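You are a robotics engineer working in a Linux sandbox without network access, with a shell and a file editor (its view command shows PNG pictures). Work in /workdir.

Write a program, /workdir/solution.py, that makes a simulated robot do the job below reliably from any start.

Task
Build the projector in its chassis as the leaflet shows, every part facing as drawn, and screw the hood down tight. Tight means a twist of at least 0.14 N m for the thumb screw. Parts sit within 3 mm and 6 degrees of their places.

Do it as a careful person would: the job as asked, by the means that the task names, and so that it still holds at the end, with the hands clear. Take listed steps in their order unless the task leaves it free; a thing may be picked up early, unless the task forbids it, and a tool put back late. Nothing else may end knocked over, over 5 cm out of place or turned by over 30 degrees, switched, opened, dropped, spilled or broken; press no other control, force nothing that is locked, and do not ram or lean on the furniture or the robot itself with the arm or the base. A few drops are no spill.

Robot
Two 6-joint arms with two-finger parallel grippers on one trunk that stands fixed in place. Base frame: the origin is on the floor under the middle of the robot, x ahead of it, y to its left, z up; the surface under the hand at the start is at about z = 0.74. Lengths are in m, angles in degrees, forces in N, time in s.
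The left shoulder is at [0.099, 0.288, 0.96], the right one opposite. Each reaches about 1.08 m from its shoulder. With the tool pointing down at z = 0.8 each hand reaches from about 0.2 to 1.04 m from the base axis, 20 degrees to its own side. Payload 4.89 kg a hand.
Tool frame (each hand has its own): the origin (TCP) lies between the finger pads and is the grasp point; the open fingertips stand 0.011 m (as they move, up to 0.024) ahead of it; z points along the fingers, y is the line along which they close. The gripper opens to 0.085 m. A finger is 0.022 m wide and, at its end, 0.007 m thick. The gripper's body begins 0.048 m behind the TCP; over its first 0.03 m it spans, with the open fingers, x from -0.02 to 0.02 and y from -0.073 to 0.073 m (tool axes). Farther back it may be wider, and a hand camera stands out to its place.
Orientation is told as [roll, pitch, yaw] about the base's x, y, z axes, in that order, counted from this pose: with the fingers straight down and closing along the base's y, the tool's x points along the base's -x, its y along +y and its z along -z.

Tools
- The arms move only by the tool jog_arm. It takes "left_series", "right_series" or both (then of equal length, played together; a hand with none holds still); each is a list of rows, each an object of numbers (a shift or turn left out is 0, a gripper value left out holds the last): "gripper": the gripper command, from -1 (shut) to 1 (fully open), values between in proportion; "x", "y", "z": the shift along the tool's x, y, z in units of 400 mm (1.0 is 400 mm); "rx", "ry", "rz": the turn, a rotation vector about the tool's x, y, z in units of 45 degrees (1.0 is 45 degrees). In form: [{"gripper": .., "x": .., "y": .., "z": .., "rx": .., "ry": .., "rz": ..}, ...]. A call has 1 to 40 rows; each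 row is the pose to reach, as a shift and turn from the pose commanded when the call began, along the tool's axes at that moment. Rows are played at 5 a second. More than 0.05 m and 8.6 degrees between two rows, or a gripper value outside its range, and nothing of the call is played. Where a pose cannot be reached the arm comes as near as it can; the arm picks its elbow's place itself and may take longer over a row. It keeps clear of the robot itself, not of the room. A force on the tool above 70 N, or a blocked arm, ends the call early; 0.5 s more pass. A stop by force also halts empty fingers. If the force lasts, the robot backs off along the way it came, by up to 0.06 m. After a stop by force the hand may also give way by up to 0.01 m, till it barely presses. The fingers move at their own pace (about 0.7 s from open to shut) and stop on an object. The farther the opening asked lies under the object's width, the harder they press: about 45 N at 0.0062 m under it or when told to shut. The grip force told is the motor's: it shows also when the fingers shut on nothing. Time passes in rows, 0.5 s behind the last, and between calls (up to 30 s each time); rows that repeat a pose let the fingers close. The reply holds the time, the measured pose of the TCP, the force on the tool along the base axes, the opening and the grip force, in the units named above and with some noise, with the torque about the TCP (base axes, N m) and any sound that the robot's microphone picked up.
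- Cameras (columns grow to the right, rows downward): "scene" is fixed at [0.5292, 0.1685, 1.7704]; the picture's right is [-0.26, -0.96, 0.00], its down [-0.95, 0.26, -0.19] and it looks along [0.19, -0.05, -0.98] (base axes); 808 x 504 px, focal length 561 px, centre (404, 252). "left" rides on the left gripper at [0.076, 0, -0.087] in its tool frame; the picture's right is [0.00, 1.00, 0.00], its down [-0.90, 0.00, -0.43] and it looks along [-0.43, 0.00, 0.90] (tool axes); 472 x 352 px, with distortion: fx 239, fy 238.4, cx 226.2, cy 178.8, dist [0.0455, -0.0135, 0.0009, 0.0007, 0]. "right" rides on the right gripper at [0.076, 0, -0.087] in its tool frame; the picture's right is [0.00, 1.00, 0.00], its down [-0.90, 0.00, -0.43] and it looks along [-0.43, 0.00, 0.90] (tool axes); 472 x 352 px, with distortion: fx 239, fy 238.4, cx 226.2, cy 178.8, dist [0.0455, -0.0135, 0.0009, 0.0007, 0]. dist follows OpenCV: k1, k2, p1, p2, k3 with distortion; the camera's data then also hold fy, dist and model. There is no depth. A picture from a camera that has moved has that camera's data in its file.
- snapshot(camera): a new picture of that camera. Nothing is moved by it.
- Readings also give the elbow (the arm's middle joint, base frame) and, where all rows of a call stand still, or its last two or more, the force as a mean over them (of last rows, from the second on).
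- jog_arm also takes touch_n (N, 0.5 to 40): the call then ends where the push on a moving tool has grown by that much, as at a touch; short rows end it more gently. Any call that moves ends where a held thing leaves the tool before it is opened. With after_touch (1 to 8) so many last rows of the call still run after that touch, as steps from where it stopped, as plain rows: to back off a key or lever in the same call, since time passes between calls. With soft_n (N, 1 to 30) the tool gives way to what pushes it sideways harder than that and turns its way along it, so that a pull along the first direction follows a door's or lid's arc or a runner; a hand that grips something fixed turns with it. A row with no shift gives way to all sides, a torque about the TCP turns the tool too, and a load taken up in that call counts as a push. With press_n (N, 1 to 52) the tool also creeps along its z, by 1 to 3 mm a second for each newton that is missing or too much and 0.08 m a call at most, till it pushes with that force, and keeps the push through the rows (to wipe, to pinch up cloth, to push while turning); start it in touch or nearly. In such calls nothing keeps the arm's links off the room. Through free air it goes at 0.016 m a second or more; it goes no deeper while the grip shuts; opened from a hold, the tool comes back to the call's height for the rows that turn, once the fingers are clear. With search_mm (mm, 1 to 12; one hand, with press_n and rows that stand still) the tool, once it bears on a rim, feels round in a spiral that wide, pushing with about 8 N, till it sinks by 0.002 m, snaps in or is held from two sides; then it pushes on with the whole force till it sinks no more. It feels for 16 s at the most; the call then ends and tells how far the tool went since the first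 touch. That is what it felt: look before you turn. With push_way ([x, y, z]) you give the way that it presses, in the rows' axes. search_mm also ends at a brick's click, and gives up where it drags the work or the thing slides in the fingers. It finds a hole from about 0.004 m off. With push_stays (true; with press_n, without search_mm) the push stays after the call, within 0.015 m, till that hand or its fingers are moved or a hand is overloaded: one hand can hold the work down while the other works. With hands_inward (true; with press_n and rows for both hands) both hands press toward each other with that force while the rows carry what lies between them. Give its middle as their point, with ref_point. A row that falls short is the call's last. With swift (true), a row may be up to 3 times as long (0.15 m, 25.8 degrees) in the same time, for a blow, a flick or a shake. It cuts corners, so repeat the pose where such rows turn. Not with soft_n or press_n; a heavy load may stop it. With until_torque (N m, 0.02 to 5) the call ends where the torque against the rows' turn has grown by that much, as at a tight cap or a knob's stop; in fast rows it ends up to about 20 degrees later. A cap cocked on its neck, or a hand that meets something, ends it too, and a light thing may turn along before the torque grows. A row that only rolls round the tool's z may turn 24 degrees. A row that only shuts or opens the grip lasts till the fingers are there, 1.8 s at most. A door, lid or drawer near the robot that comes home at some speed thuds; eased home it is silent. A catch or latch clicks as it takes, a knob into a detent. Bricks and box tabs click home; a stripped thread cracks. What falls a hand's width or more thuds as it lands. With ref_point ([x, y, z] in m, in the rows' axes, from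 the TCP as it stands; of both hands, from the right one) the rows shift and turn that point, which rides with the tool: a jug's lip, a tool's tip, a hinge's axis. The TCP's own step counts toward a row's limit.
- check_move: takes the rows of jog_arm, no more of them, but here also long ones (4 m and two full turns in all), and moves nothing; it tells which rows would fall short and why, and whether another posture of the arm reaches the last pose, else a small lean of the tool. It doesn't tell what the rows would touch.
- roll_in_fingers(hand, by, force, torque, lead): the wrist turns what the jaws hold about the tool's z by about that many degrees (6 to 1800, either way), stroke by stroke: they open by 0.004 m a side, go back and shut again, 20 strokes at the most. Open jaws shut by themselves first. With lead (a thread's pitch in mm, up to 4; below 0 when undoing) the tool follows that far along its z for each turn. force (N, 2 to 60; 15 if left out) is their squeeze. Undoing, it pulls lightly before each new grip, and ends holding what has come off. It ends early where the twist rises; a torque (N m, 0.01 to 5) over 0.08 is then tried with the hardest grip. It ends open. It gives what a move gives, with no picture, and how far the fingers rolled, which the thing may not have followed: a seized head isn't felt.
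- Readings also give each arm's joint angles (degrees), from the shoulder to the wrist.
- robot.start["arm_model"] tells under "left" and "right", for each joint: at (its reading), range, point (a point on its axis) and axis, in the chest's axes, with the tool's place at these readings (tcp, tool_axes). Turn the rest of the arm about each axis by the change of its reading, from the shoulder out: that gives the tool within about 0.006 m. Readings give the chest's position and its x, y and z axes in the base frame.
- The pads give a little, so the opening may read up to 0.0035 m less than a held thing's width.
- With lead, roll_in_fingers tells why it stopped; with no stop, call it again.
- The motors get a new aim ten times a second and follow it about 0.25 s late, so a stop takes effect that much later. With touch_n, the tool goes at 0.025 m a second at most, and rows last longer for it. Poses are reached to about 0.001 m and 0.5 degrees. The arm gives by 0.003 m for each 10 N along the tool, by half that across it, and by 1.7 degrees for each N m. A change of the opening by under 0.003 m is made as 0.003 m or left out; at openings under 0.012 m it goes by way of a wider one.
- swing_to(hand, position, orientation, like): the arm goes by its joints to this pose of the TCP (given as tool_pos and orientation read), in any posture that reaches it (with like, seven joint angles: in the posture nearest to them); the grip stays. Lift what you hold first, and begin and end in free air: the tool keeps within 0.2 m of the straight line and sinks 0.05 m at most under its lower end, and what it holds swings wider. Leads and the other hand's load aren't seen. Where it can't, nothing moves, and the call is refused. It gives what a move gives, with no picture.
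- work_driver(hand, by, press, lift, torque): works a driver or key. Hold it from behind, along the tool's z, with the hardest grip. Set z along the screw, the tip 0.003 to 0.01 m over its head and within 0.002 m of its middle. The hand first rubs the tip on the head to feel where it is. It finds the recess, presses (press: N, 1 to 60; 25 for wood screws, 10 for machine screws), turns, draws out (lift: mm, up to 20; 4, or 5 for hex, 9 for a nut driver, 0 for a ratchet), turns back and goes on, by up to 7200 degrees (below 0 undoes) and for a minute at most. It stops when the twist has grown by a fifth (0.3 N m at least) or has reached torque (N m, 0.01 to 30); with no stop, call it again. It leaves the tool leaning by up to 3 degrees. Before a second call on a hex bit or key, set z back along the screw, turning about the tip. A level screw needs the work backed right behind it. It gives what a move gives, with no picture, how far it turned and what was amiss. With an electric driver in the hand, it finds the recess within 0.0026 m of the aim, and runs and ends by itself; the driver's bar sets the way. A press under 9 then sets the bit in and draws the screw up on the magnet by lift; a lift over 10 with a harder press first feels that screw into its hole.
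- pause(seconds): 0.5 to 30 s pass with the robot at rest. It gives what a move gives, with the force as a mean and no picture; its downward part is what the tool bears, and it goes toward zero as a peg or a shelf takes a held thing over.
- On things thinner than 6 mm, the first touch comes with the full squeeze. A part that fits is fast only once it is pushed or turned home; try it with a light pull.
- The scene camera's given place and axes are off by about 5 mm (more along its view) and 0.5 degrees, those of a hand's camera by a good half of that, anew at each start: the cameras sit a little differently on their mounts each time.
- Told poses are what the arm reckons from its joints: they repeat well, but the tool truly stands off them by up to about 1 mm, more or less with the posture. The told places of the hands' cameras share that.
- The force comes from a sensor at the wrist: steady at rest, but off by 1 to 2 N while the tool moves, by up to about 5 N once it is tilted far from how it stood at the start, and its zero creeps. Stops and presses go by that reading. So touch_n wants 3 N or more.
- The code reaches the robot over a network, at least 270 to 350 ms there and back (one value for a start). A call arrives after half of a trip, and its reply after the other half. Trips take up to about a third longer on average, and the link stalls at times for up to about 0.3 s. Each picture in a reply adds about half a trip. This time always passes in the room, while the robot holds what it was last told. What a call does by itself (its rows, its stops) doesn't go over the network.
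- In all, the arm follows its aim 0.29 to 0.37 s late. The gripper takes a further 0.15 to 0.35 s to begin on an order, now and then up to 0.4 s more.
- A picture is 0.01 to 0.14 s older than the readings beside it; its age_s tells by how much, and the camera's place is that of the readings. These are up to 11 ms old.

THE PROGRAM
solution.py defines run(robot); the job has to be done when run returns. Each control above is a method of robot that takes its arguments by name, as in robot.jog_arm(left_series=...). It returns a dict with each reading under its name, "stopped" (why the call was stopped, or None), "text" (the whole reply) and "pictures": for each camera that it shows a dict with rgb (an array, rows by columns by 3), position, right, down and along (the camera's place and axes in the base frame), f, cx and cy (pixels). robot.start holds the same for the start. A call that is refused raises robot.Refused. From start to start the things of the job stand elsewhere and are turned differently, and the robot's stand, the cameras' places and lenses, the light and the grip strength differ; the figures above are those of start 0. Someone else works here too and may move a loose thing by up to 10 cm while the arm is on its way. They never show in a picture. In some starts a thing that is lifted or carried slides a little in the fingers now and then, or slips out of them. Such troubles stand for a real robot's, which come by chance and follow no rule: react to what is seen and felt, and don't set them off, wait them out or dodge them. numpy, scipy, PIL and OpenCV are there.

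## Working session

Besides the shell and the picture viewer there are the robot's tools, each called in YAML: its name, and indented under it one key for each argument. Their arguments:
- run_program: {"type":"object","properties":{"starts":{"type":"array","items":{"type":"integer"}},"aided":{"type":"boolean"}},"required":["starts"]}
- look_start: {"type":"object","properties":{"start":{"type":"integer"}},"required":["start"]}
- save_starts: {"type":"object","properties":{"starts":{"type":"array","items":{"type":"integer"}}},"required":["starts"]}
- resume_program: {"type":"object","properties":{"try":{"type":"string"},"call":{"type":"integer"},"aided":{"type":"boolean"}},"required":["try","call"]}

Start 0 reads:
time: 0.0
left_tool_pos: [0.6319, 0.4462, 1.0873]
left_orientation: [0.0, 0.0, -0.1]
left_contact_force: [0.0, 0.0, 0.0]
left_wrist_torque: [0.0, 0.0, 0.0]
left_finger_gap: 0.0852
left_grip_force: 0.1
left_joint angles: [-16.2, 9.1, 0.0, 88.2, 97.4, 90.0, -16.3]
left_elbow: [0.127, 0.4321, 1.3799]
right_tool_pos: [0.6653, -0.167, 1.0299]
right_orientation: [0.0, 0.0, 0.0]
right_contact_force: [0.0, 0.0, 0.0]
right_wrist_torque: [0.0, 0.0, 0.0]
right_finger_gap: 0.0852
right_grip_force: 0.2
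right_joint angles: [10.9, 22.0, 0.0, 80.1, 102.1, 90.0, 10.9]
right_elbow: [0.2151, -0.3829, 1.3539]
chest position: [-0.0, 0.0002, 0.9599]
chest axes: [[1.0, -0.0002, 0.0], [0.0002, 1.0, 0.0], [0.0, 0.0, 1.0]]
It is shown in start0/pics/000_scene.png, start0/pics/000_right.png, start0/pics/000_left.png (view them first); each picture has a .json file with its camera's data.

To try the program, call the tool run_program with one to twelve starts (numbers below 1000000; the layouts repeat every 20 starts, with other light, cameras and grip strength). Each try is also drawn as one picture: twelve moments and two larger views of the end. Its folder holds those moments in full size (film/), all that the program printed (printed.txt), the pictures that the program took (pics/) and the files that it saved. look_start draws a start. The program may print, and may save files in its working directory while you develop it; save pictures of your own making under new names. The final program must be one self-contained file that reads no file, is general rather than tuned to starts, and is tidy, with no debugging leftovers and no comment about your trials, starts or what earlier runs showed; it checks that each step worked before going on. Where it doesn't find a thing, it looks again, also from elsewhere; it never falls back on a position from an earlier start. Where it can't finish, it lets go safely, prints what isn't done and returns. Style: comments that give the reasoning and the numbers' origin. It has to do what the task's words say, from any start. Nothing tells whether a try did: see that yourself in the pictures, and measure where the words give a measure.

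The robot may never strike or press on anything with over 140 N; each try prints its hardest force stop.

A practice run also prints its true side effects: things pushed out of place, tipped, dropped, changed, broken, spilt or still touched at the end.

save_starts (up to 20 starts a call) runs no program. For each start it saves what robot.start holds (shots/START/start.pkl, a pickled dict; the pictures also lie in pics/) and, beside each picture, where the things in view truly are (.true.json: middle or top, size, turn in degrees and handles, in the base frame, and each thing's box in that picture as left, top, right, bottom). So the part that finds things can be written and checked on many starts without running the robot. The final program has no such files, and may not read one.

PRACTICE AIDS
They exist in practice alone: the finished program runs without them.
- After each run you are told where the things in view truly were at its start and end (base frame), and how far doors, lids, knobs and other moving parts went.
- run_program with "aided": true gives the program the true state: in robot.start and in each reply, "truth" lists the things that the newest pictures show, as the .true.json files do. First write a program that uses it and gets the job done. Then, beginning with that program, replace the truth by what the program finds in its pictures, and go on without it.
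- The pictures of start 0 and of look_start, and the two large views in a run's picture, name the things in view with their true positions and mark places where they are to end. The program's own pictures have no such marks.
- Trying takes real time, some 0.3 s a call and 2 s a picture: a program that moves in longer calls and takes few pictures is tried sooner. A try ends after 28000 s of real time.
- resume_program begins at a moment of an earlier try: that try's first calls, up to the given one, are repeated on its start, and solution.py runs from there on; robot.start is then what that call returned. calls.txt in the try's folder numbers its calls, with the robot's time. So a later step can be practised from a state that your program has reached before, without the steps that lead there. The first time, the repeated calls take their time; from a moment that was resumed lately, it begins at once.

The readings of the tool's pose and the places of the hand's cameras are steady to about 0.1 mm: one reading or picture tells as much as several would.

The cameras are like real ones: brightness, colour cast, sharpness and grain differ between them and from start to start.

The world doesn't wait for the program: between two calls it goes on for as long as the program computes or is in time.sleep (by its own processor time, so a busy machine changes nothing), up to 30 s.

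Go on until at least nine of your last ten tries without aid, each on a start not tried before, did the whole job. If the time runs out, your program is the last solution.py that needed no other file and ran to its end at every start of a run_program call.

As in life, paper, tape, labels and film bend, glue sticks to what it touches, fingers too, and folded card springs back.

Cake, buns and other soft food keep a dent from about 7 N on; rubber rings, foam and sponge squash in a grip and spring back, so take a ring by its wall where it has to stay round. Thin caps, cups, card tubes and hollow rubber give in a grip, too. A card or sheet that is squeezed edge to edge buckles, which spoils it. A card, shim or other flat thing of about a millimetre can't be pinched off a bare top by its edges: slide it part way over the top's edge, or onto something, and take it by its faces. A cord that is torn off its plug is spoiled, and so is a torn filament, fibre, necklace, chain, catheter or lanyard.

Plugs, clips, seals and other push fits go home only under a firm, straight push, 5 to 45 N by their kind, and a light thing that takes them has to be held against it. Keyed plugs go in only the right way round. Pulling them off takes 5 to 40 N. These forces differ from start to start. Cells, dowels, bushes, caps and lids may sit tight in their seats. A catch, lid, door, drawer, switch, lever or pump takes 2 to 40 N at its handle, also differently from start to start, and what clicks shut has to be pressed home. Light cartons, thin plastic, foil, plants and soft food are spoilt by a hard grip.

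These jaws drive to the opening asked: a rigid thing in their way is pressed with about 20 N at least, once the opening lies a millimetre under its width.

```bash
cd /workdir; ls -laR . | head -60; cat start0/pics/*.json
```

```text
.:
total 16
drwxr-xr-x  4 agent agent 4096 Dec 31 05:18 .
drwxr-xr-x 22 root  root  4096 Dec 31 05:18 ..
drwxr-xr-x  2 agent agent 4096 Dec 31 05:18 pics
drwxr-xr-x  3 agent agent 4096 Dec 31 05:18 start0

./pics:
total 8
drwxr-xr-x 2 agent agent 4096 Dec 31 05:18 .
drwxr-xr-x 4 agent agent 4096 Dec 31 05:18 ..

./start0:
total 12
drwxr-xr-x 3 agent agent 4096 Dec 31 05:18 .
drwxr-xr-x 4 agent agent 4096 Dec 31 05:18 ..
drwxr-xr-x 2 agent agent 4096 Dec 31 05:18 pics

./start0/pics:
total 996
drwxr-xr-x 2 agent agent   4096 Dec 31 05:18 .
drwxr-xr-x 3 agent agent   4096 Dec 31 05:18 ..
-rw-r--r-- 1 agent agent    271 Jan  1  1970 000_left.json
-rw-r--r-- 1 agent agent 222146 Jan  1  1970 000_left.png
-rw-r--r-- 1 agent agent    269 Jan  1  1970 000_right.json
-rw-r--r-- 1 agent agent 228124 Jan  1  1970 000_right.png
-rw-r--r-- 1 agent agent    199 Jan  1  1970 000_scene.json
-rw-r--r-- 1 agent agent 540747 Jan  1  1970 000_scene.png
{"position": [0.5553, 0.446, 1.175], "right": [0.0002, 1.0, 0.0007], "down": [0.9027, -0.0005, 0.4302], "along": [0.4302, 0.0005, -0.9027], "f": 239.0, "cx": 226.2, "cy": 178.8, "fy": 238.4, "dist": [0.0455, -0.0135, 0.0009, 0.0007, 0], "model": "radial", "age_s": 0.093}{"position": [0.589, -0.1666, 1.1168], "right": [-0.0011, 1.0, 0.0013], "down": [0.903, 0.0003, 0.4298], "along": [0.4298, 0.0016, -0.903], "f": 239.0, "cx": 226.2, "cy": 178.8, "fy": 238.4, "dist": [0.0455, -0.0135, 0.0009, 0.0007, 0], "model": "radial", "age_s": 0.1}{"position": [0.5292, 0.1685, 1.7704], "right": [-0.2625, -0.9649, 0.0], "down":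 [-0.9469, 0.2576, -0.1924], "along": [0.1857, -0.0505, -0.9813], "f": 561.3, "cx": 404.0, "cy": 252.0, "age_s": 0.102}
```

View /workdir/start0/pics/000_scene.png

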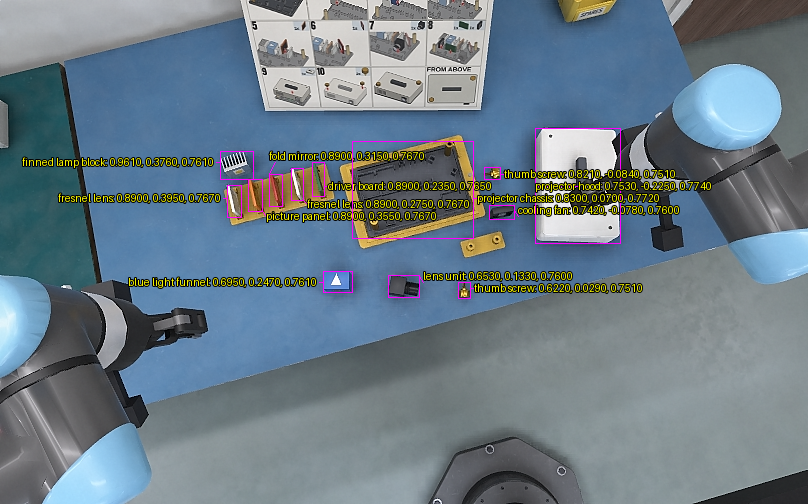

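View /workdir/start0/pics/000_right.png

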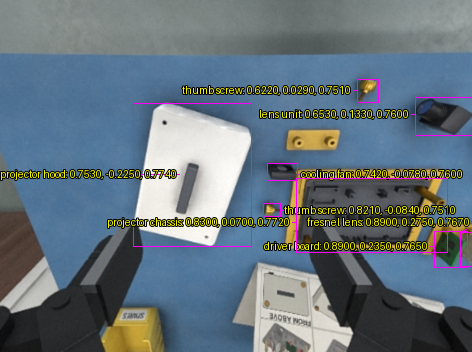

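View /workdir/start0/pics/000_left.png

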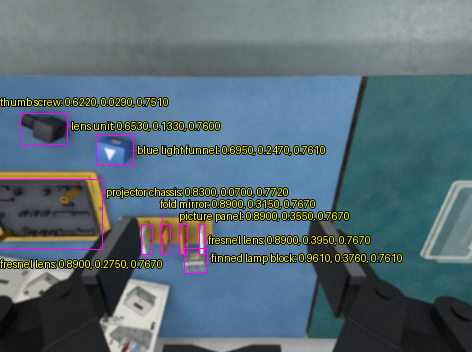

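save_starts:
  starts: [0,1,2,3,4,5,6,7,8,9,10,11,12,13,14,15,16,17,18,19]

```text
shots/0: start.pkl, pics/000_scene.true.json, pics/000_right.true.json, pics/000_left.true.json
shots/1: start.pkl, pics/000_scene.true.json, pics/000_right.true.json, pics/000_left.true.json
shots/2: start.pkl, pics/000_scene.true.json, pics/000_right.true.json, pics/000_left.true.json
shots/3: start.pkl, pics/000_scene.true.json, pics/000_right.true.json, pics/000_left.true.json
shots/4: start.pkl, pics/000_scene.true.json, pics/000_right.true.json, pics/000_left.true.json
shots/5: start.pkl, pics/000_scene.true.json, pics/000_right.true.json, pics/000_left.true.json
shots/6: start.pkl, pics/000_scene.true.json, pics/000_right.true.json, pics/000_left.true.json
shots/7: start.pkl, pics/000_scene.true.json, pics/000_right.true.json, pics/000_left.true.json
shots/8: start.pkl, pics/000_scene.true.json, pics/000_right.true.json, pics/000_left.true.json
shots/9: start.pkl, pics/000_scene.true.json, pics/000_right.true.json, pics/000_left.true.json
shots/10: start.pkl, pics/000_scene.true.json, pics/000_right.true.json, pics/000_left.true.json
shots/11: start.pkl, pics/000_scene.true.json, pics/000_right.true.json, pics/000_left.true.json
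shots/12: start.pkl, pics/000_scene.true.json, pics/000_right.true.json, pics/000_left.true.json
shots/13: start.pkl, pics/000_scene.true.json, pics/000_right.true.json, pics/000_left.true.json
shots/14: start.pkl, pics/000_scene.true.json, pics/000_right.true.json, pics/000_left.true.json
shots/15: start.pkl, pics/000_scene.true.json, pics/000_right.true.json, pics/000_left.true.json
shots/16: start.pkl, pics/000_scene.true.json, pics/000_right.true.json, pics/000_left.true.json
shots/17: start.pkl, pics/000_scene.true.json, pics/000_right.true.json, pics/000_left.true.json
shots/18: start.pkl, pics/000_scene.true.json, pics/000_right.true.json, pics/000_left.true.json
shots/19: start.pkl, pics/000_scene.true.json, pics/000_right.true.json, pics/000_left.true.json
```

```bash
cd /workdir; ls -R shots | head -30; nproc; free -g; python3 -c "import cv2, scipy, numpy; print(cv2.__version__, scipy.__version__, numpy.__version__)"; python3 --version; pip list 2>/dev/null
```

```text
shots:
0
1
10
11
12
13
14
15
16
17
18
19
2
3
4
5
6
7
8
9

shots/0:
pics
start.pkl

shots/0/pics:
000_left.json
000_left.png
000_left.true.json
2
               total        used        free      shared  buff/cache   available
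Mem:               3           0           3           0           0           3
Swap:              0           0           0
4.12.0 1.16.1 2.3.5
Python 3.13.15
```

```bash
cd /workdir; cat shots/0/pics/000_scene.true.json; echo; python3 -c "
import pickle
d=pickle.load(open('shots/0/start.pkl','rb'))
for k,v in d.items():
    if k=='pictures':
        for c,p in v.items(): print(c,{a:(b if a!='rgb' else b.shape) for a,b in p.items()})
    else: print(k,':',v)
"; ls shots/0/pics; python3 -c "import importlib.metadata as m; print([d.name for d in m.distributions()])"; which gcc g++ cc
```

```text
{"time_s": 0.0, "things": [{"name": "finned lamp block", "centre": [0.961, 0.376, 0.761], "size": [0.028, 0.044, 0.042], "yaw": -176.0, "tilt": 0, "foot_top_z": [0.74, 0.782], "box": [220, 151, 253, 179]}, {"name": "blue light funnel", "centre": [0.695, 0.247, 0.761], "size": [0.032, 0.046, 0.043], "yaw": -15.0, "tilt": 0, "foot_top_z": [0.74, 0.783], "box": [323, 271, 352, 292]}, {"name": "fresnel lens", "centre": [0.89, 0.395, 0.767], "size": [0.005, 0.052, 0.044], "yaw": -90.0, "tilt": 0, "foot_top_z": [0.745, 0.789], "box": [227, 185, 241, 217]}, {"name": "picture panel", "centre": [0.89, 0.355, 0.767], "size": [0.005, 0.052, 0.044], "yaw": -90.0, "tilt": 0, "foot_top_z": [0.745, 0.789], "box": [248, 179, 262, 211]}, {"name": "fresnel lens", "centre": [0.89, 0.275, 0.767], "size": [0.005, 0.052, 0.044], "yaw": -90.0, "tilt": 0, "foot_top_z": [0.745, 0.789], "box": [291, 168, 303, 200]}, {"name": "fold mirror", "centre": [0.89, 0.315, 0.767], "size": [0.005, 0.052, 0.044], "yaw": -90.0, "tilt": 0, "foot_top_z": [0.745, 0.789], "box": [269, 174, 282, 206]}, {"name": "lens unit", "centre": [0.653, 0.133, 0.76], "size": [0.032, 0.052, 0.041], "yaw": -25.0, "tilt": 0, "foot_top_z":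 [0.74, 0.781], "box": [388, 275, 419, 297]}, {"name": "cooling fan", "centre": [0.742, -0.078, 0.76], "size": [0.012, 0.04, 0.04], "yaw": 175.0, "tilt": 0, "foot_top_z": [0.74, 0.78], "box": [489, 205, 514, 219]}, {"name": "driver board", "centre": [0.89, 0.235, 0.765], "size": [0.005, 0.056, 0.04], "yaw": -90.0, "tilt": 0, "foot_top_z": [0.745, 0.785], "box": [312, 162, 324, 196]}, {"name": "projector hood", "centre": [0.753, -0.225, 0.774], "size": [0.204, 0.138, 0.069], "yaw": -17.0, "tilt": 0, "foot_top_z": [0.74, 0.809], "box": [535, 128, 620, 243]}, {"name": "thumb screw", "centre": [0.622, 0.029, 0.751], "size": [0.022, 0.022, 0.028], "yaw": -15.0, "tilt": 90, "foot_top_z": [0.74, 0.762], "box": [458, 282, 470, 298]}, {"name": "thumb screw", "centre": [0.821, -0.084, 0.751], "size": [0.022, 0.022, 0.028], "yaw": 81.0, "tilt": 90, "foot_top_z": [0.74, 0.762], "box": [484, 167, 500, 179]}, {"name": "projector chassis", "centre": [0.83, 0.07, 0.772], "size": [0.204, 0.138, 0.052], "yaw": -90.0, "tilt": 0, "foot_top_z": [0.746, 0.798], "box": [352, 141, 473, 238]}]}
stopped : None
text : time: 0.0
left_tool_pos: [0.6319, 0.4462, 1.0873]
left_orientation: [0.0, 0.0, -0.1]
left_contact_force: [0.0, 0.0, 0.0]
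left_wrist_torque: [0.0, 0.0, 0.0]
left_finger_gap: 0.0852
left_grip_force: 0.1
left_joint angles: [-16.2, 9.1, 0.0, 88.2, 97.4, 90.0, -16.3]
left_elbow: [0.127, 0.4321, 1.3799]
right_tool_pos: [0.6653, -0.167, 1.0299]
right_orientation: [0.0, 0.0, 0.0]
right_contact_force: [0.0, 0.0, 0.0]
right_wrist_torque: [0.0, 0.0, 0.0]
right_finger_gap: 0.0852
right_grip_force: 0.2
right_joint angles: [10.9, 22.0, 0.0, 80.1, 102.1, 90.0, 10.9]
right_elbow: [0.2151, -0.3829, 1.3539]
chest position: [-0.0, 0.0002, 0.9599]
chest axes: [[1.0, -0.0002, 0.0], [0.0002, 1.0, 0.0], [0.0, 0.0, 1.0]]
time : 0.0
left_tool_pos : [0.6319, 0.4462, 1.0873]
left_orientation : [0.0, 0.0, -0.1]
left_contact_force : [0.0, 0.0, 0.0]
left_wrist_torque : [0.0, 0.0, 0.0]
left_finger_gap : 0.0852
left_grip_force : 0.1
left_joint angles : [-16.2, 9.1, 0.0, 88.2, 97.4, 90.0, -16.3]
left_elbow : [0.127, 0.4321, 1.3799]
right_tool_pos : [0.6653, -0.167, 1.0299]
right_orientation : [0.0, 0.0, 0.0]
right_contact_force : [0.0, 0.0, 0.0]
right_wrist_torque : [0.0, 0.0, 0.0]
right_finger_gap : 0.0852
right_grip_force : 0.2
right_joint angles : [10.9, 22.0, 0.0, 80.1, 102.1, 90.0, 10.9]
right_elbow : [0.2151, -0.3829, 1.3539]
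chest position : [-0.0, 0.0002, 0.9599]
chest axes : [[1.0, -0.0002, 0.0], [0.0002, 1.0, 0.0], [0.0, 0.0, 1.0]]
scene {'position': array([0.5292, 0.1685, 1.7704]), 'right': array([-0.2625, -0.9649,  0.    ]), 'down': array([-0.9469,  0.2576, -0.1924]), 'along': array([ 0.1857, -0.0505, -0.9813]), 'f': 561.3, 'cx': 404.0, 'cy': 252.0, 'age_s': 0.102, 'rgb': (504, 808, 3)}
right {'position': array([ 0.589 , -0.1666,  1.1168]), 'right': array([-0.0011,  1.    ,  0.0013]), 'down': array([9.030e-01, 3.000e-04, 4.298e-01]), 'along': array([ 0.4298,  0.0016, -0.903 ]), 'f': 239.0, 'cx': 226.2, 'cy': 178.8, 'fy': 238.4, 'dist': array([ 0.0455, -0.0135,  0.0009,  0.0007,  0.    ]), 'model': 'radial', 'age_s': 0.1, 'rgb': (352, 472, 3)}
left {'position': array([0.5553, 0.446 , 1.175 ]), 'right': array([2.e-04, 1.e+00, 7.e-04]), 'down': array([ 9.027e-01, -5.000e-04,  4.302e-01]), 'along': array([ 4.302e-01,  5.000e-04, -9.027e-01]), 'f': 239.0, 'cx': 226.2, 'cy': 178.8, 'fy': 238.4, 'dist': array([ 0.0455, -0.0135,  0.0009,  0.0007,  0.    ]), 'model': 'radial', 'age_s': 0.093, 'rgb': (352, 472, 3)}
arm_model : {'left': {'at': [-16.19, 9.15, 0.0, 88.21, 97.38, 90.0, -16.29], 'range': [[-170.0, 170.0], [-95.0, 112.0], [0.0, 0.0], [2.0, 164.0], [-66.0, 273.0], [-170.0, 170.0], [-175.0, 175.0]], 'point': [[0.06, 0.42, 0.0], [0.0985, 0.2875, 0.0], [0.0985, 0.2875, 0.0], [0.1268, 0.4321, 0.4196], [0.5002, 0.5405, 0.3694], [0.5356, 0.4186, 0.3694], [0.6317, 0.4465, 0.2694]], 'axis': [[0.0, 0.0, -1.0], [-0.2789, 0.9603, 0.0], [0.0, 0.0, 0.0], [-0.2789, 0.9603, 0.0], [0.2789, -0.9603, 0.0], [0.9603, 0.2789, 0.0003], [-0.0003, 0.0, 1.0]], 'slides': [False, False, False, False, False, False, False], 'tcp': [0.6317, 0.4465, 0.1274], 'tool_axes': [[-1.0, 0.0017, -0.0003], [0.0017, 1.0, 0.0],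 [0.0003, 0.0, -1.0]]}, 'right': {'at': [10.9, 21.97, 0.0, 80.13, 102.1, 89.97, 10.91], 'range': [[-170.0, 170.0], [-95.0, 112.0], [0.0, 0.0], [2.0, 164.0], [-66.0, 273.0], [-170.0, 170.0], [-175.0, 175.0]], 'point': [[0.06, -0.42, 0.0], [0.0339, -0.2845, 0.0], [0.0339, -0.2845, 0.0], [0.2148, -0.383, 0.3941], [0.5912, -0.3105, 0.3119], [0.5672, -0.1858, 0.3119], [0.6653, -0.1669, 0.2119]], 'axis': [[0.0, 0.0, 1.0], [-0.1892, 0.9819, 0.0], [0.0, 0.0, 0.0], [-0.1892, 0.9819, 0.0], [0.1892, -0.9819, 0.0], [-0.9819, -0.1892, 0.0], [-0.0002, 0.0006, -1.0]], 'slides': [False, False, False, False, False, False, False], 'tcp': [0.6653, -0.1668, 0.0699], 'tool_axes': [[-1.0, 0.0001, 0.0002], [0.0001, 1.0, 0.0006], [-0.0002, 0.0006, -1.0]]}}
000_left.json
000_left.png
000_left.true.json
000_right.json
000_right.png
000_right.true.json
000_scene.json
000_scene.png
000_scene.true.json
['opencv-python-headless', 'PyOpenGL', 'scipy', 'pillow', 'fsspec', 'numpy', 'absl-py', 'glfw', 'mujoco', 'etils', 'typing_extensions', 'importlib_resources', 'zipp']which: no gcc in (/usr/local/sbin:/usr/local/bin:/usr/sbin:/usr/bin:/sbin:/bin)
which: no g++ in (/usr/local/sbin:/usr/local/bin:/usr/sbin:/usr/bin:/sbin:/bin)
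which: no cc in (/usr/local/sbin:/usr/local/bin:/usr/sbin:/usr/bin:/sbin:/bin)
```

View /workdir/shots/0/pics/000_scene.png

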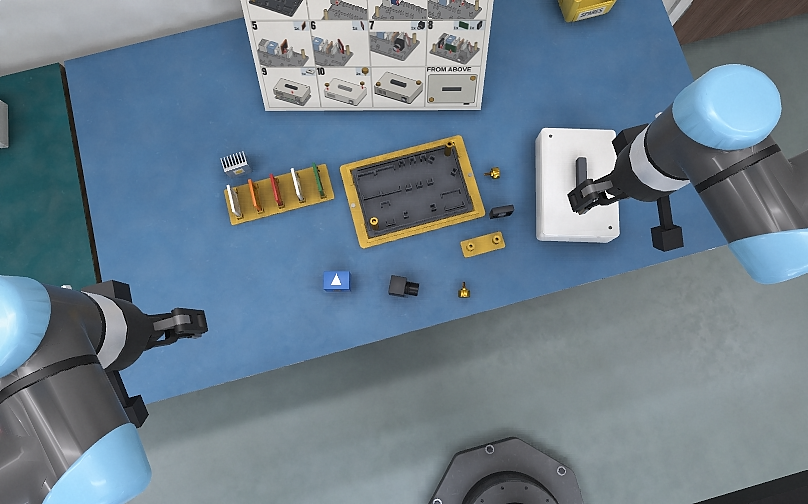

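```bash
cd /workdir; mkdir -p dev/out; python3 -c "
import json
for s in range(20):
    t=json.load(open(f'shots/{s}/pics/000_scene.true.json'))['things']
    print('---',s,len(t))
    for x in t: print('  ',x['name'].ljust(18),x['centre'],x['size'],x['yaw'],x['tilt'],x['foot_top_z'],{k:v for k,v in x.items() if k not in('name','centre','size','yaw','tilt','foot_top_z','box')})
" > dev/out/truth.txt; head -100 dev/out/truth.txt
python3 -c "
from PIL import Image
for k in range(0,20,4):
    im=Image.new('RGB',(1616,1008))
    for i in range(4):
        im.paste(Image.open(f'shots/{k+i}/pics/000_scene.png'),((i%2)*808,(i//2)*504))
    im.save(f'dev/out/m{k}.png')
"
```

```text
--- 0 13
   finned lamp block  [0.961, 0.376, 0.761] [0.028, 0.044, 0.042] -176.0 0 [0.74, 0.782] {}
   blue light funnel  [0.695, 0.247, 0.761] [0.032, 0.046, 0.043] -15.0 0 [0.74, 0.783] {}
   fresnel lens       [0.89, 0.395, 0.767] [0.005, 0.052, 0.044] -90.0 0 [0.745, 0.789] {}
   picture panel      [0.89, 0.355, 0.767] [0.005, 0.052, 0.044] -90.0 0 [0.745, 0.789] {}
   fresnel lens       [0.89, 0.275, 0.767] [0.005, 0.052, 0.044] -90.0 0 [0.745, 0.789] {}
   fold mirror        [0.89, 0.315, 0.767] [0.005, 0.052, 0.044] -90.0 0 [0.745, 0.789] {}
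   lens unit          [0.653, 0.133, 0.76] [0.032, 0.052, 0.041] -25.0 0 [0.74, 0.781] {}
   cooling fan        [0.742, -0.078, 0.76] [0.012, 0.04, 0.04] 175.0 0 [0.74, 0.78] {}
   driver board       [0.89, 0.235, 0.765] [0.005, 0.056, 0.04] -90.0 0 [0.745, 0.785] {}
   projector hood     [0.753, -0.225, 0.774] [0.204, 0.138, 0.069] -17.0 0 [0.74, 0.809] {}
   thumb screw        [0.622, 0.029, 0.751] [0.022, 0.022, 0.028] -15.0 90 [0.74, 0.762] {}
   thumb screw        [0.821, -0.084, 0.751] [0.022, 0.022, 0.028] 81.0 90 [0.74, 0.762] {}
   projector chassis  [0.83, 0.07, 0.772] [0.204, 0.138, 0.052] -90.0 0 [0.746, 0.798] {}
--- 1 13
   finned lamp block  [0.941, 0.302, 0.761] [0.028, 0.044, 0.042] -82.0 0 [0.74, 0.782] {}
   blue light funnel  [0.659, -0.035, 0.761] [0.032, 0.046, 0.043] 151.0 0 [0.74, 0.783] {}
   fresnel lens       [0.84, 0.295, 0.767] [0.005, 0.052, 0.044] -90.0 0 [0.745, 0.789] {}
   picture panel      [0.84, 0.255, 0.767] [0.005, 0.052, 0.044] -90.0 0 [0.745, 0.789] {}
   fresnel lens       [0.84, 0.175, 0.767] [0.005, 0.052, 0.044] -90.0 0 [0.745, 0.789] {}
   fold mirror        [0.84, 0.215, 0.767] [0.005, 0.052, 0.044] -90.0 0 [0.745, 0.789] {}
   lens unit          [0.717, 0.124, 0.76] [0.032, 0.052, 0.041] 142.0 0 [0.74, 0.781] {}
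   cooling fan        [0.763, 0.231, 0.76] [0.012, 0.04, 0.04] -116.0 0 [0.74, 0.78] {}
   driver board       [0.84, 0.135, 0.765] [0.005, 0.056, 0.04] -90.0 0 [0.745, 0.785] {}
   projector hood     [0.775, -0.332, 0.774] [0.204, 0.138, 0.069] 17.0 0 [0.74, 0.809] {}
   thumb screw        [0.578, -0.03, 0.751] [0.022, 0.022, 0.028] -42.0 90 [0.74, 0.762] {}
   thumb screw        [0.622, -0.242, 0.751] [0.022, 0.022, 0.028] 137.0 90 [0.74, 0.762] {}
   projector chassis  [0.78, -0.03, 0.772] [0.204, 0.138, 0.052] -90.0 0 [0.746, 0.798] {}
--- 2 13
   finned lamp block  [1.031, 0.251, 0.761] [0.028, 0.044, 0.042] 38.0 0 [0.74, 0.782] {}
   blue light funnel  [0.669, 0.376, 0.761] [0.032, 0.046, 0.043] -148.0 0 [0.74, 0.783] {}
   fresnel lens       [0.84, 0.345, 0.767] [0.005, 0.052, 0.044] -90.0 0 [0.745, 0.789] {}
   picture panel      [0.84, 0.305, 0.767] [0.005, 0.052, 0.044] -90.0 0 [0.745, 0.789] {}
   fresnel lens       [0.84, 0.225, 0.767] [0.005, 0.052, 0.044] -90.0 0 [0.745, 0.789] {}
   fold mirror        [0.84, 0.265, 0.767] [0.005, 0.052, 0.044] -90.0 0 [0.745, 0.789] {}
   lens unit          [0.575, 0.051, 0.76] [0.032, 0.052, 0.041] -29.0 0 [0.74, 0.781] {}
   cooling fan        [0.88, 0.097, 0.76] [0.012, 0.04, 0.04] -33.0 0 [0.74, 0.78] {}
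   driver board       [0.84, 0.185, 0.765] [0.005, 0.056, 0.04] -90.0 0 [0.745, 0.785] {}
   projector hood     [0.695, -0.289, 0.774] [0.204, 0.138, 0.069] -69.0 0 [0.74, 0.809] {}
   thumb screw        [0.759, 0.258, 0.751] [0.022, 0.022, 0.028] -54.0 90 [0.74, 0.762] {}
   thumb screw        [0.635, 0.029, 0.751] [0.022, 0.022, 0.028] -179.0 90 [0.74, 0.762] {}
   projector chassis  [0.78, 0.02, 0.772] [0.204, 0.138, 0.052] -90.0 0 [0.746, 0.798] {}
--- 3 14
   finned lamp block  [0.579, 0.3, 0.761] [0.028, 0.044, 0.042] -98.0 0 [0.74, 0.782] {}
   blue light funnel  [0.673, 0.496, 0.761] [0.032, 0.046, 0.043] 88.0 0 [0.74, 0.783] {}
   fresnel lens       [0.74, 0.395, 0.767] [0.005, 0.052, 0.044] -90.0 0 [0.745, 0.789] {}
   picture panel      [0.74, 0.355, 0.767] [0.005, 0.052, 0.044] -90.0 0 [0.745, 0.789] {}
   fresnel lens       [0.74, 0.275, 0.767] [0.005, 0.052, 0.044] -90.0 0 [0.745, 0.789] {}
   fold mirror        [0.74, 0.315, 0.767] [0.005, 0.052, 0.044] -90.0 0 [0.745, 0.789] {}
   lens unit          [0.831, 0.381, 0.76] [0.032, 0.052, 0.041] 26.0 0 [0.74, 0.781] {}
   cooling fan        [0.618, 0.391, 0.76] [0.012, 0.04, 0.04] 42.0 0 [0.74, 0.78] {}
   driver board       [0.74, 0.235, 0.765] [0.005, 0.056, 0.04] -90.0 0 [0.745, 0.785] {}
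   projector hood     [0.57, -0.166, 0.774] [0.204, 0.138, 0.069] 171.0 0 [0.74, 0.809] {}
   thumb screw        [0.552, 0.118, 0.751] [0.022, 0.022, 0.028] 112.0 90 [0.74, 0.762] {}
   thumb screw        [0.459, 0.008, 0.751] [0.022, 0.022, 0.028] 58.0 90 [0.74, 0.762] {}
   projector chassis  [0.68, 0.07, 0.772] [0.204, 0.138, 0.052] -90.0 0 [0.746, 0.798] {}
   projector leaflet  [0.95, 0.016, 0.873] [0.42, 0.193, 0.265] -96.0 0 [0.74, 1.005] {}
--- 4 14
   finned lamp block  [0.503, 0.207, 0.761] [0.028, 0.044, 0.042] 71.0 0 [0.74, 0.782] {}
   blue light funnel  [0.639, 0.321, 0.761] [0.032, 0.046, 0.043] -75.0 0 [0.74, 0.783] {}
   fresnel lens       [0.74, 0.395, 0.767] [0.005, 0.052, 0.044] -90.0 0 [0.745, 0.789] {}
   picture panel      [0.74, 0.355, 0.767] [0.005, 0.052, 0.044] -90.0 0 [0.745, 0.789] {}
   fresnel lens       [0.74, 0.275, 0.767] [0.005, 0.052, 0.044] -90.0 0 [0.745, 0.789] {}
   fold mirror        [0.74, 0.315, 0.767] [0.005, 0.052, 0.044] -90.0 0 [0.745, 0.789] {}
   lens unit          [0.562, 0.317, 0.76] [0.032, 0.052, 0.041] 103.0 0 [0.74, 0.781] {}
   cooling fan        [0.746, -0.076, 0.76] [0.012, 0.04, 0.04] 61.0 0 [0.74, 0.78] {}
   driver board       [0.74, 0.235, 0.765] [0.005, 0.056, 0.04] -90.0 0 [0.745, 0.785] {}
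   projector hood     [0.662, -0.268, 0.774] [0.204, 0.138, 0.069] -177.0 0 [0.74, 0.809] {}
   thumb screw        [0.494, -0.124, 0.751] [0.022, 0.022, 0.028] 6.0 90 [0.74, 0.762] {}
   thumb screw        [0.496, 0.111, 0.751] [0.022, 0.022, 0.028] 167.0 90 [0.74, 0.762] {}
   projector chassis  [0.68, 0.07, 0.772] [0.204, 0.138, 0.052] -90.0 0 [0.746, 0.798] {}
   projector leaflet  [0.939, -0.017, 0.873] [0.42, 0.193, 0.265] -108.0 0 [0.74, 1.005] {}
--- 5 13
   finned lamp block  [0.635, 0.174, 0.761] [0.028, 0.044, 0.042] -126.0 0 [0.74, 0.782] {}
   blue light funnel  [0.905, 0.319, 0.761] [0.032, 0.046, 0.043] -36.0 0 [0.74, 0.783] {}
   fresnel lens       [0.79, 0.345, 0.767] [0.005, 0.052, 0.044] -90.0 0 [0.745, 0.789] {}
   picture panel      [0.79, 0.305, 0.767] [0.005, 0.052, 0.044] -90.0 0 [0.745, 0.789] {}
   fresnel lens       [0.79, 0.225, 0.767] [0.005, 0.052, 0.044] -90.0 0 [0.745, 0.789] {}
   fold mirror        [0.79, 0.265, 0.767] [0.005, 0.052, 0.044] -90.0 0 [0.745, 0.789] {}
   lens unit          [0.522, -0.034, 0.76] [0.032, 0.052, 0.041] -110.0 0 [0.74, 0.781] {}
   cooling fan        [0.531, 0.079, 0.76] [0.012, 0.04, 0.04] 1.0 0 [0.74, 0.78] {}
   driver board       [0.79, 0.185, 0.765] [0.005, 0.056, 0.04] -90.0 0 [0.745, 0.785] {}
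   projector hood     [0.69, -0.331, 0.774] [0.204, 0.138, 0.069] -174.0 0 [0.74, 0.809] {}
   thumb screw        [0.618, 0.062, 0.751] [0.022, 0.022, 0.028] -89.0 90 [0.74, 0.762] {}
   thumb screw        [0.659, 0.271, 0.751] [0.022, 0.022, 0.028] 15.0 90 [0.74, 0.762] {}
   projector chassis  [0.73, 0.02, 0.772] [0.204, 0.138, 0.052] -90.0 0 [0.746, 0.798] {}
--- 6 13
   finned lamp block  [0.617, 0.183, 0.761] [0.028, 0.044, 0.042] 128.0 0 [0.74, 0.782] {}
   blue light funnel  [0.82, 0.35, 0.761] [0.032, 0.046, 0.043] 91.0 0 [0.74, 0.783] {}
   fresnel lens       [0.74, 0.295, 0.767] [0.005, 0.052, 0.044] -90.0 0 [0.745, 0.789] {}
   picture panel      [0.74, 0.255, 0.767] [0.005, 0.052, 0.044] -90.0 0 [0.745, 0.789] {}
   fresnel lens       [0.74, 0.175, 0.767] [0.005, 0.052, 0.044] -90.0 0 [0.745, 0.789] {}
   fold mirror        [0.74, 0.215, 0.767] [0.005, 0.052, 0.044] -90.0 0 [0.745, 0.789] {}
   lens unit          [0.48, 0.027, 0.76] [0.032, 0.052, 0.041] 134.0 0 [0.74, 0.781] {}
   cooling fan        [0.573, 0.112, 0.76] [0.012, 0.04, 0.04] 178.0 0 [0.74, 0.78] {}
   driver board       [0.74, 0.135, 0.765] [0.005, 0.056, 0.04] -90.0 0 [0.745, 0.785] {}
   projector hood     [0.674, -0.315, 0.774] [0.204, 0.138, 0.069] 176.0 0 [0.74, 0.809] {}
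   thumb screw        [0.551, -0.033, 0.751] [0.022, 0.022, 0.028] 75.0 90 [0.74, 0.762] {}
   thumb screw        [0.487, -0.237, 0.751] [0.022, 0.022, 0.028] 165.0 90 [0.74, 0.762] {}
   projector chassis  [0.68, -0.03, 0.772] [0.204, 0.138, 0.052] -90.0 0 [0.746, 0.798] {}
```

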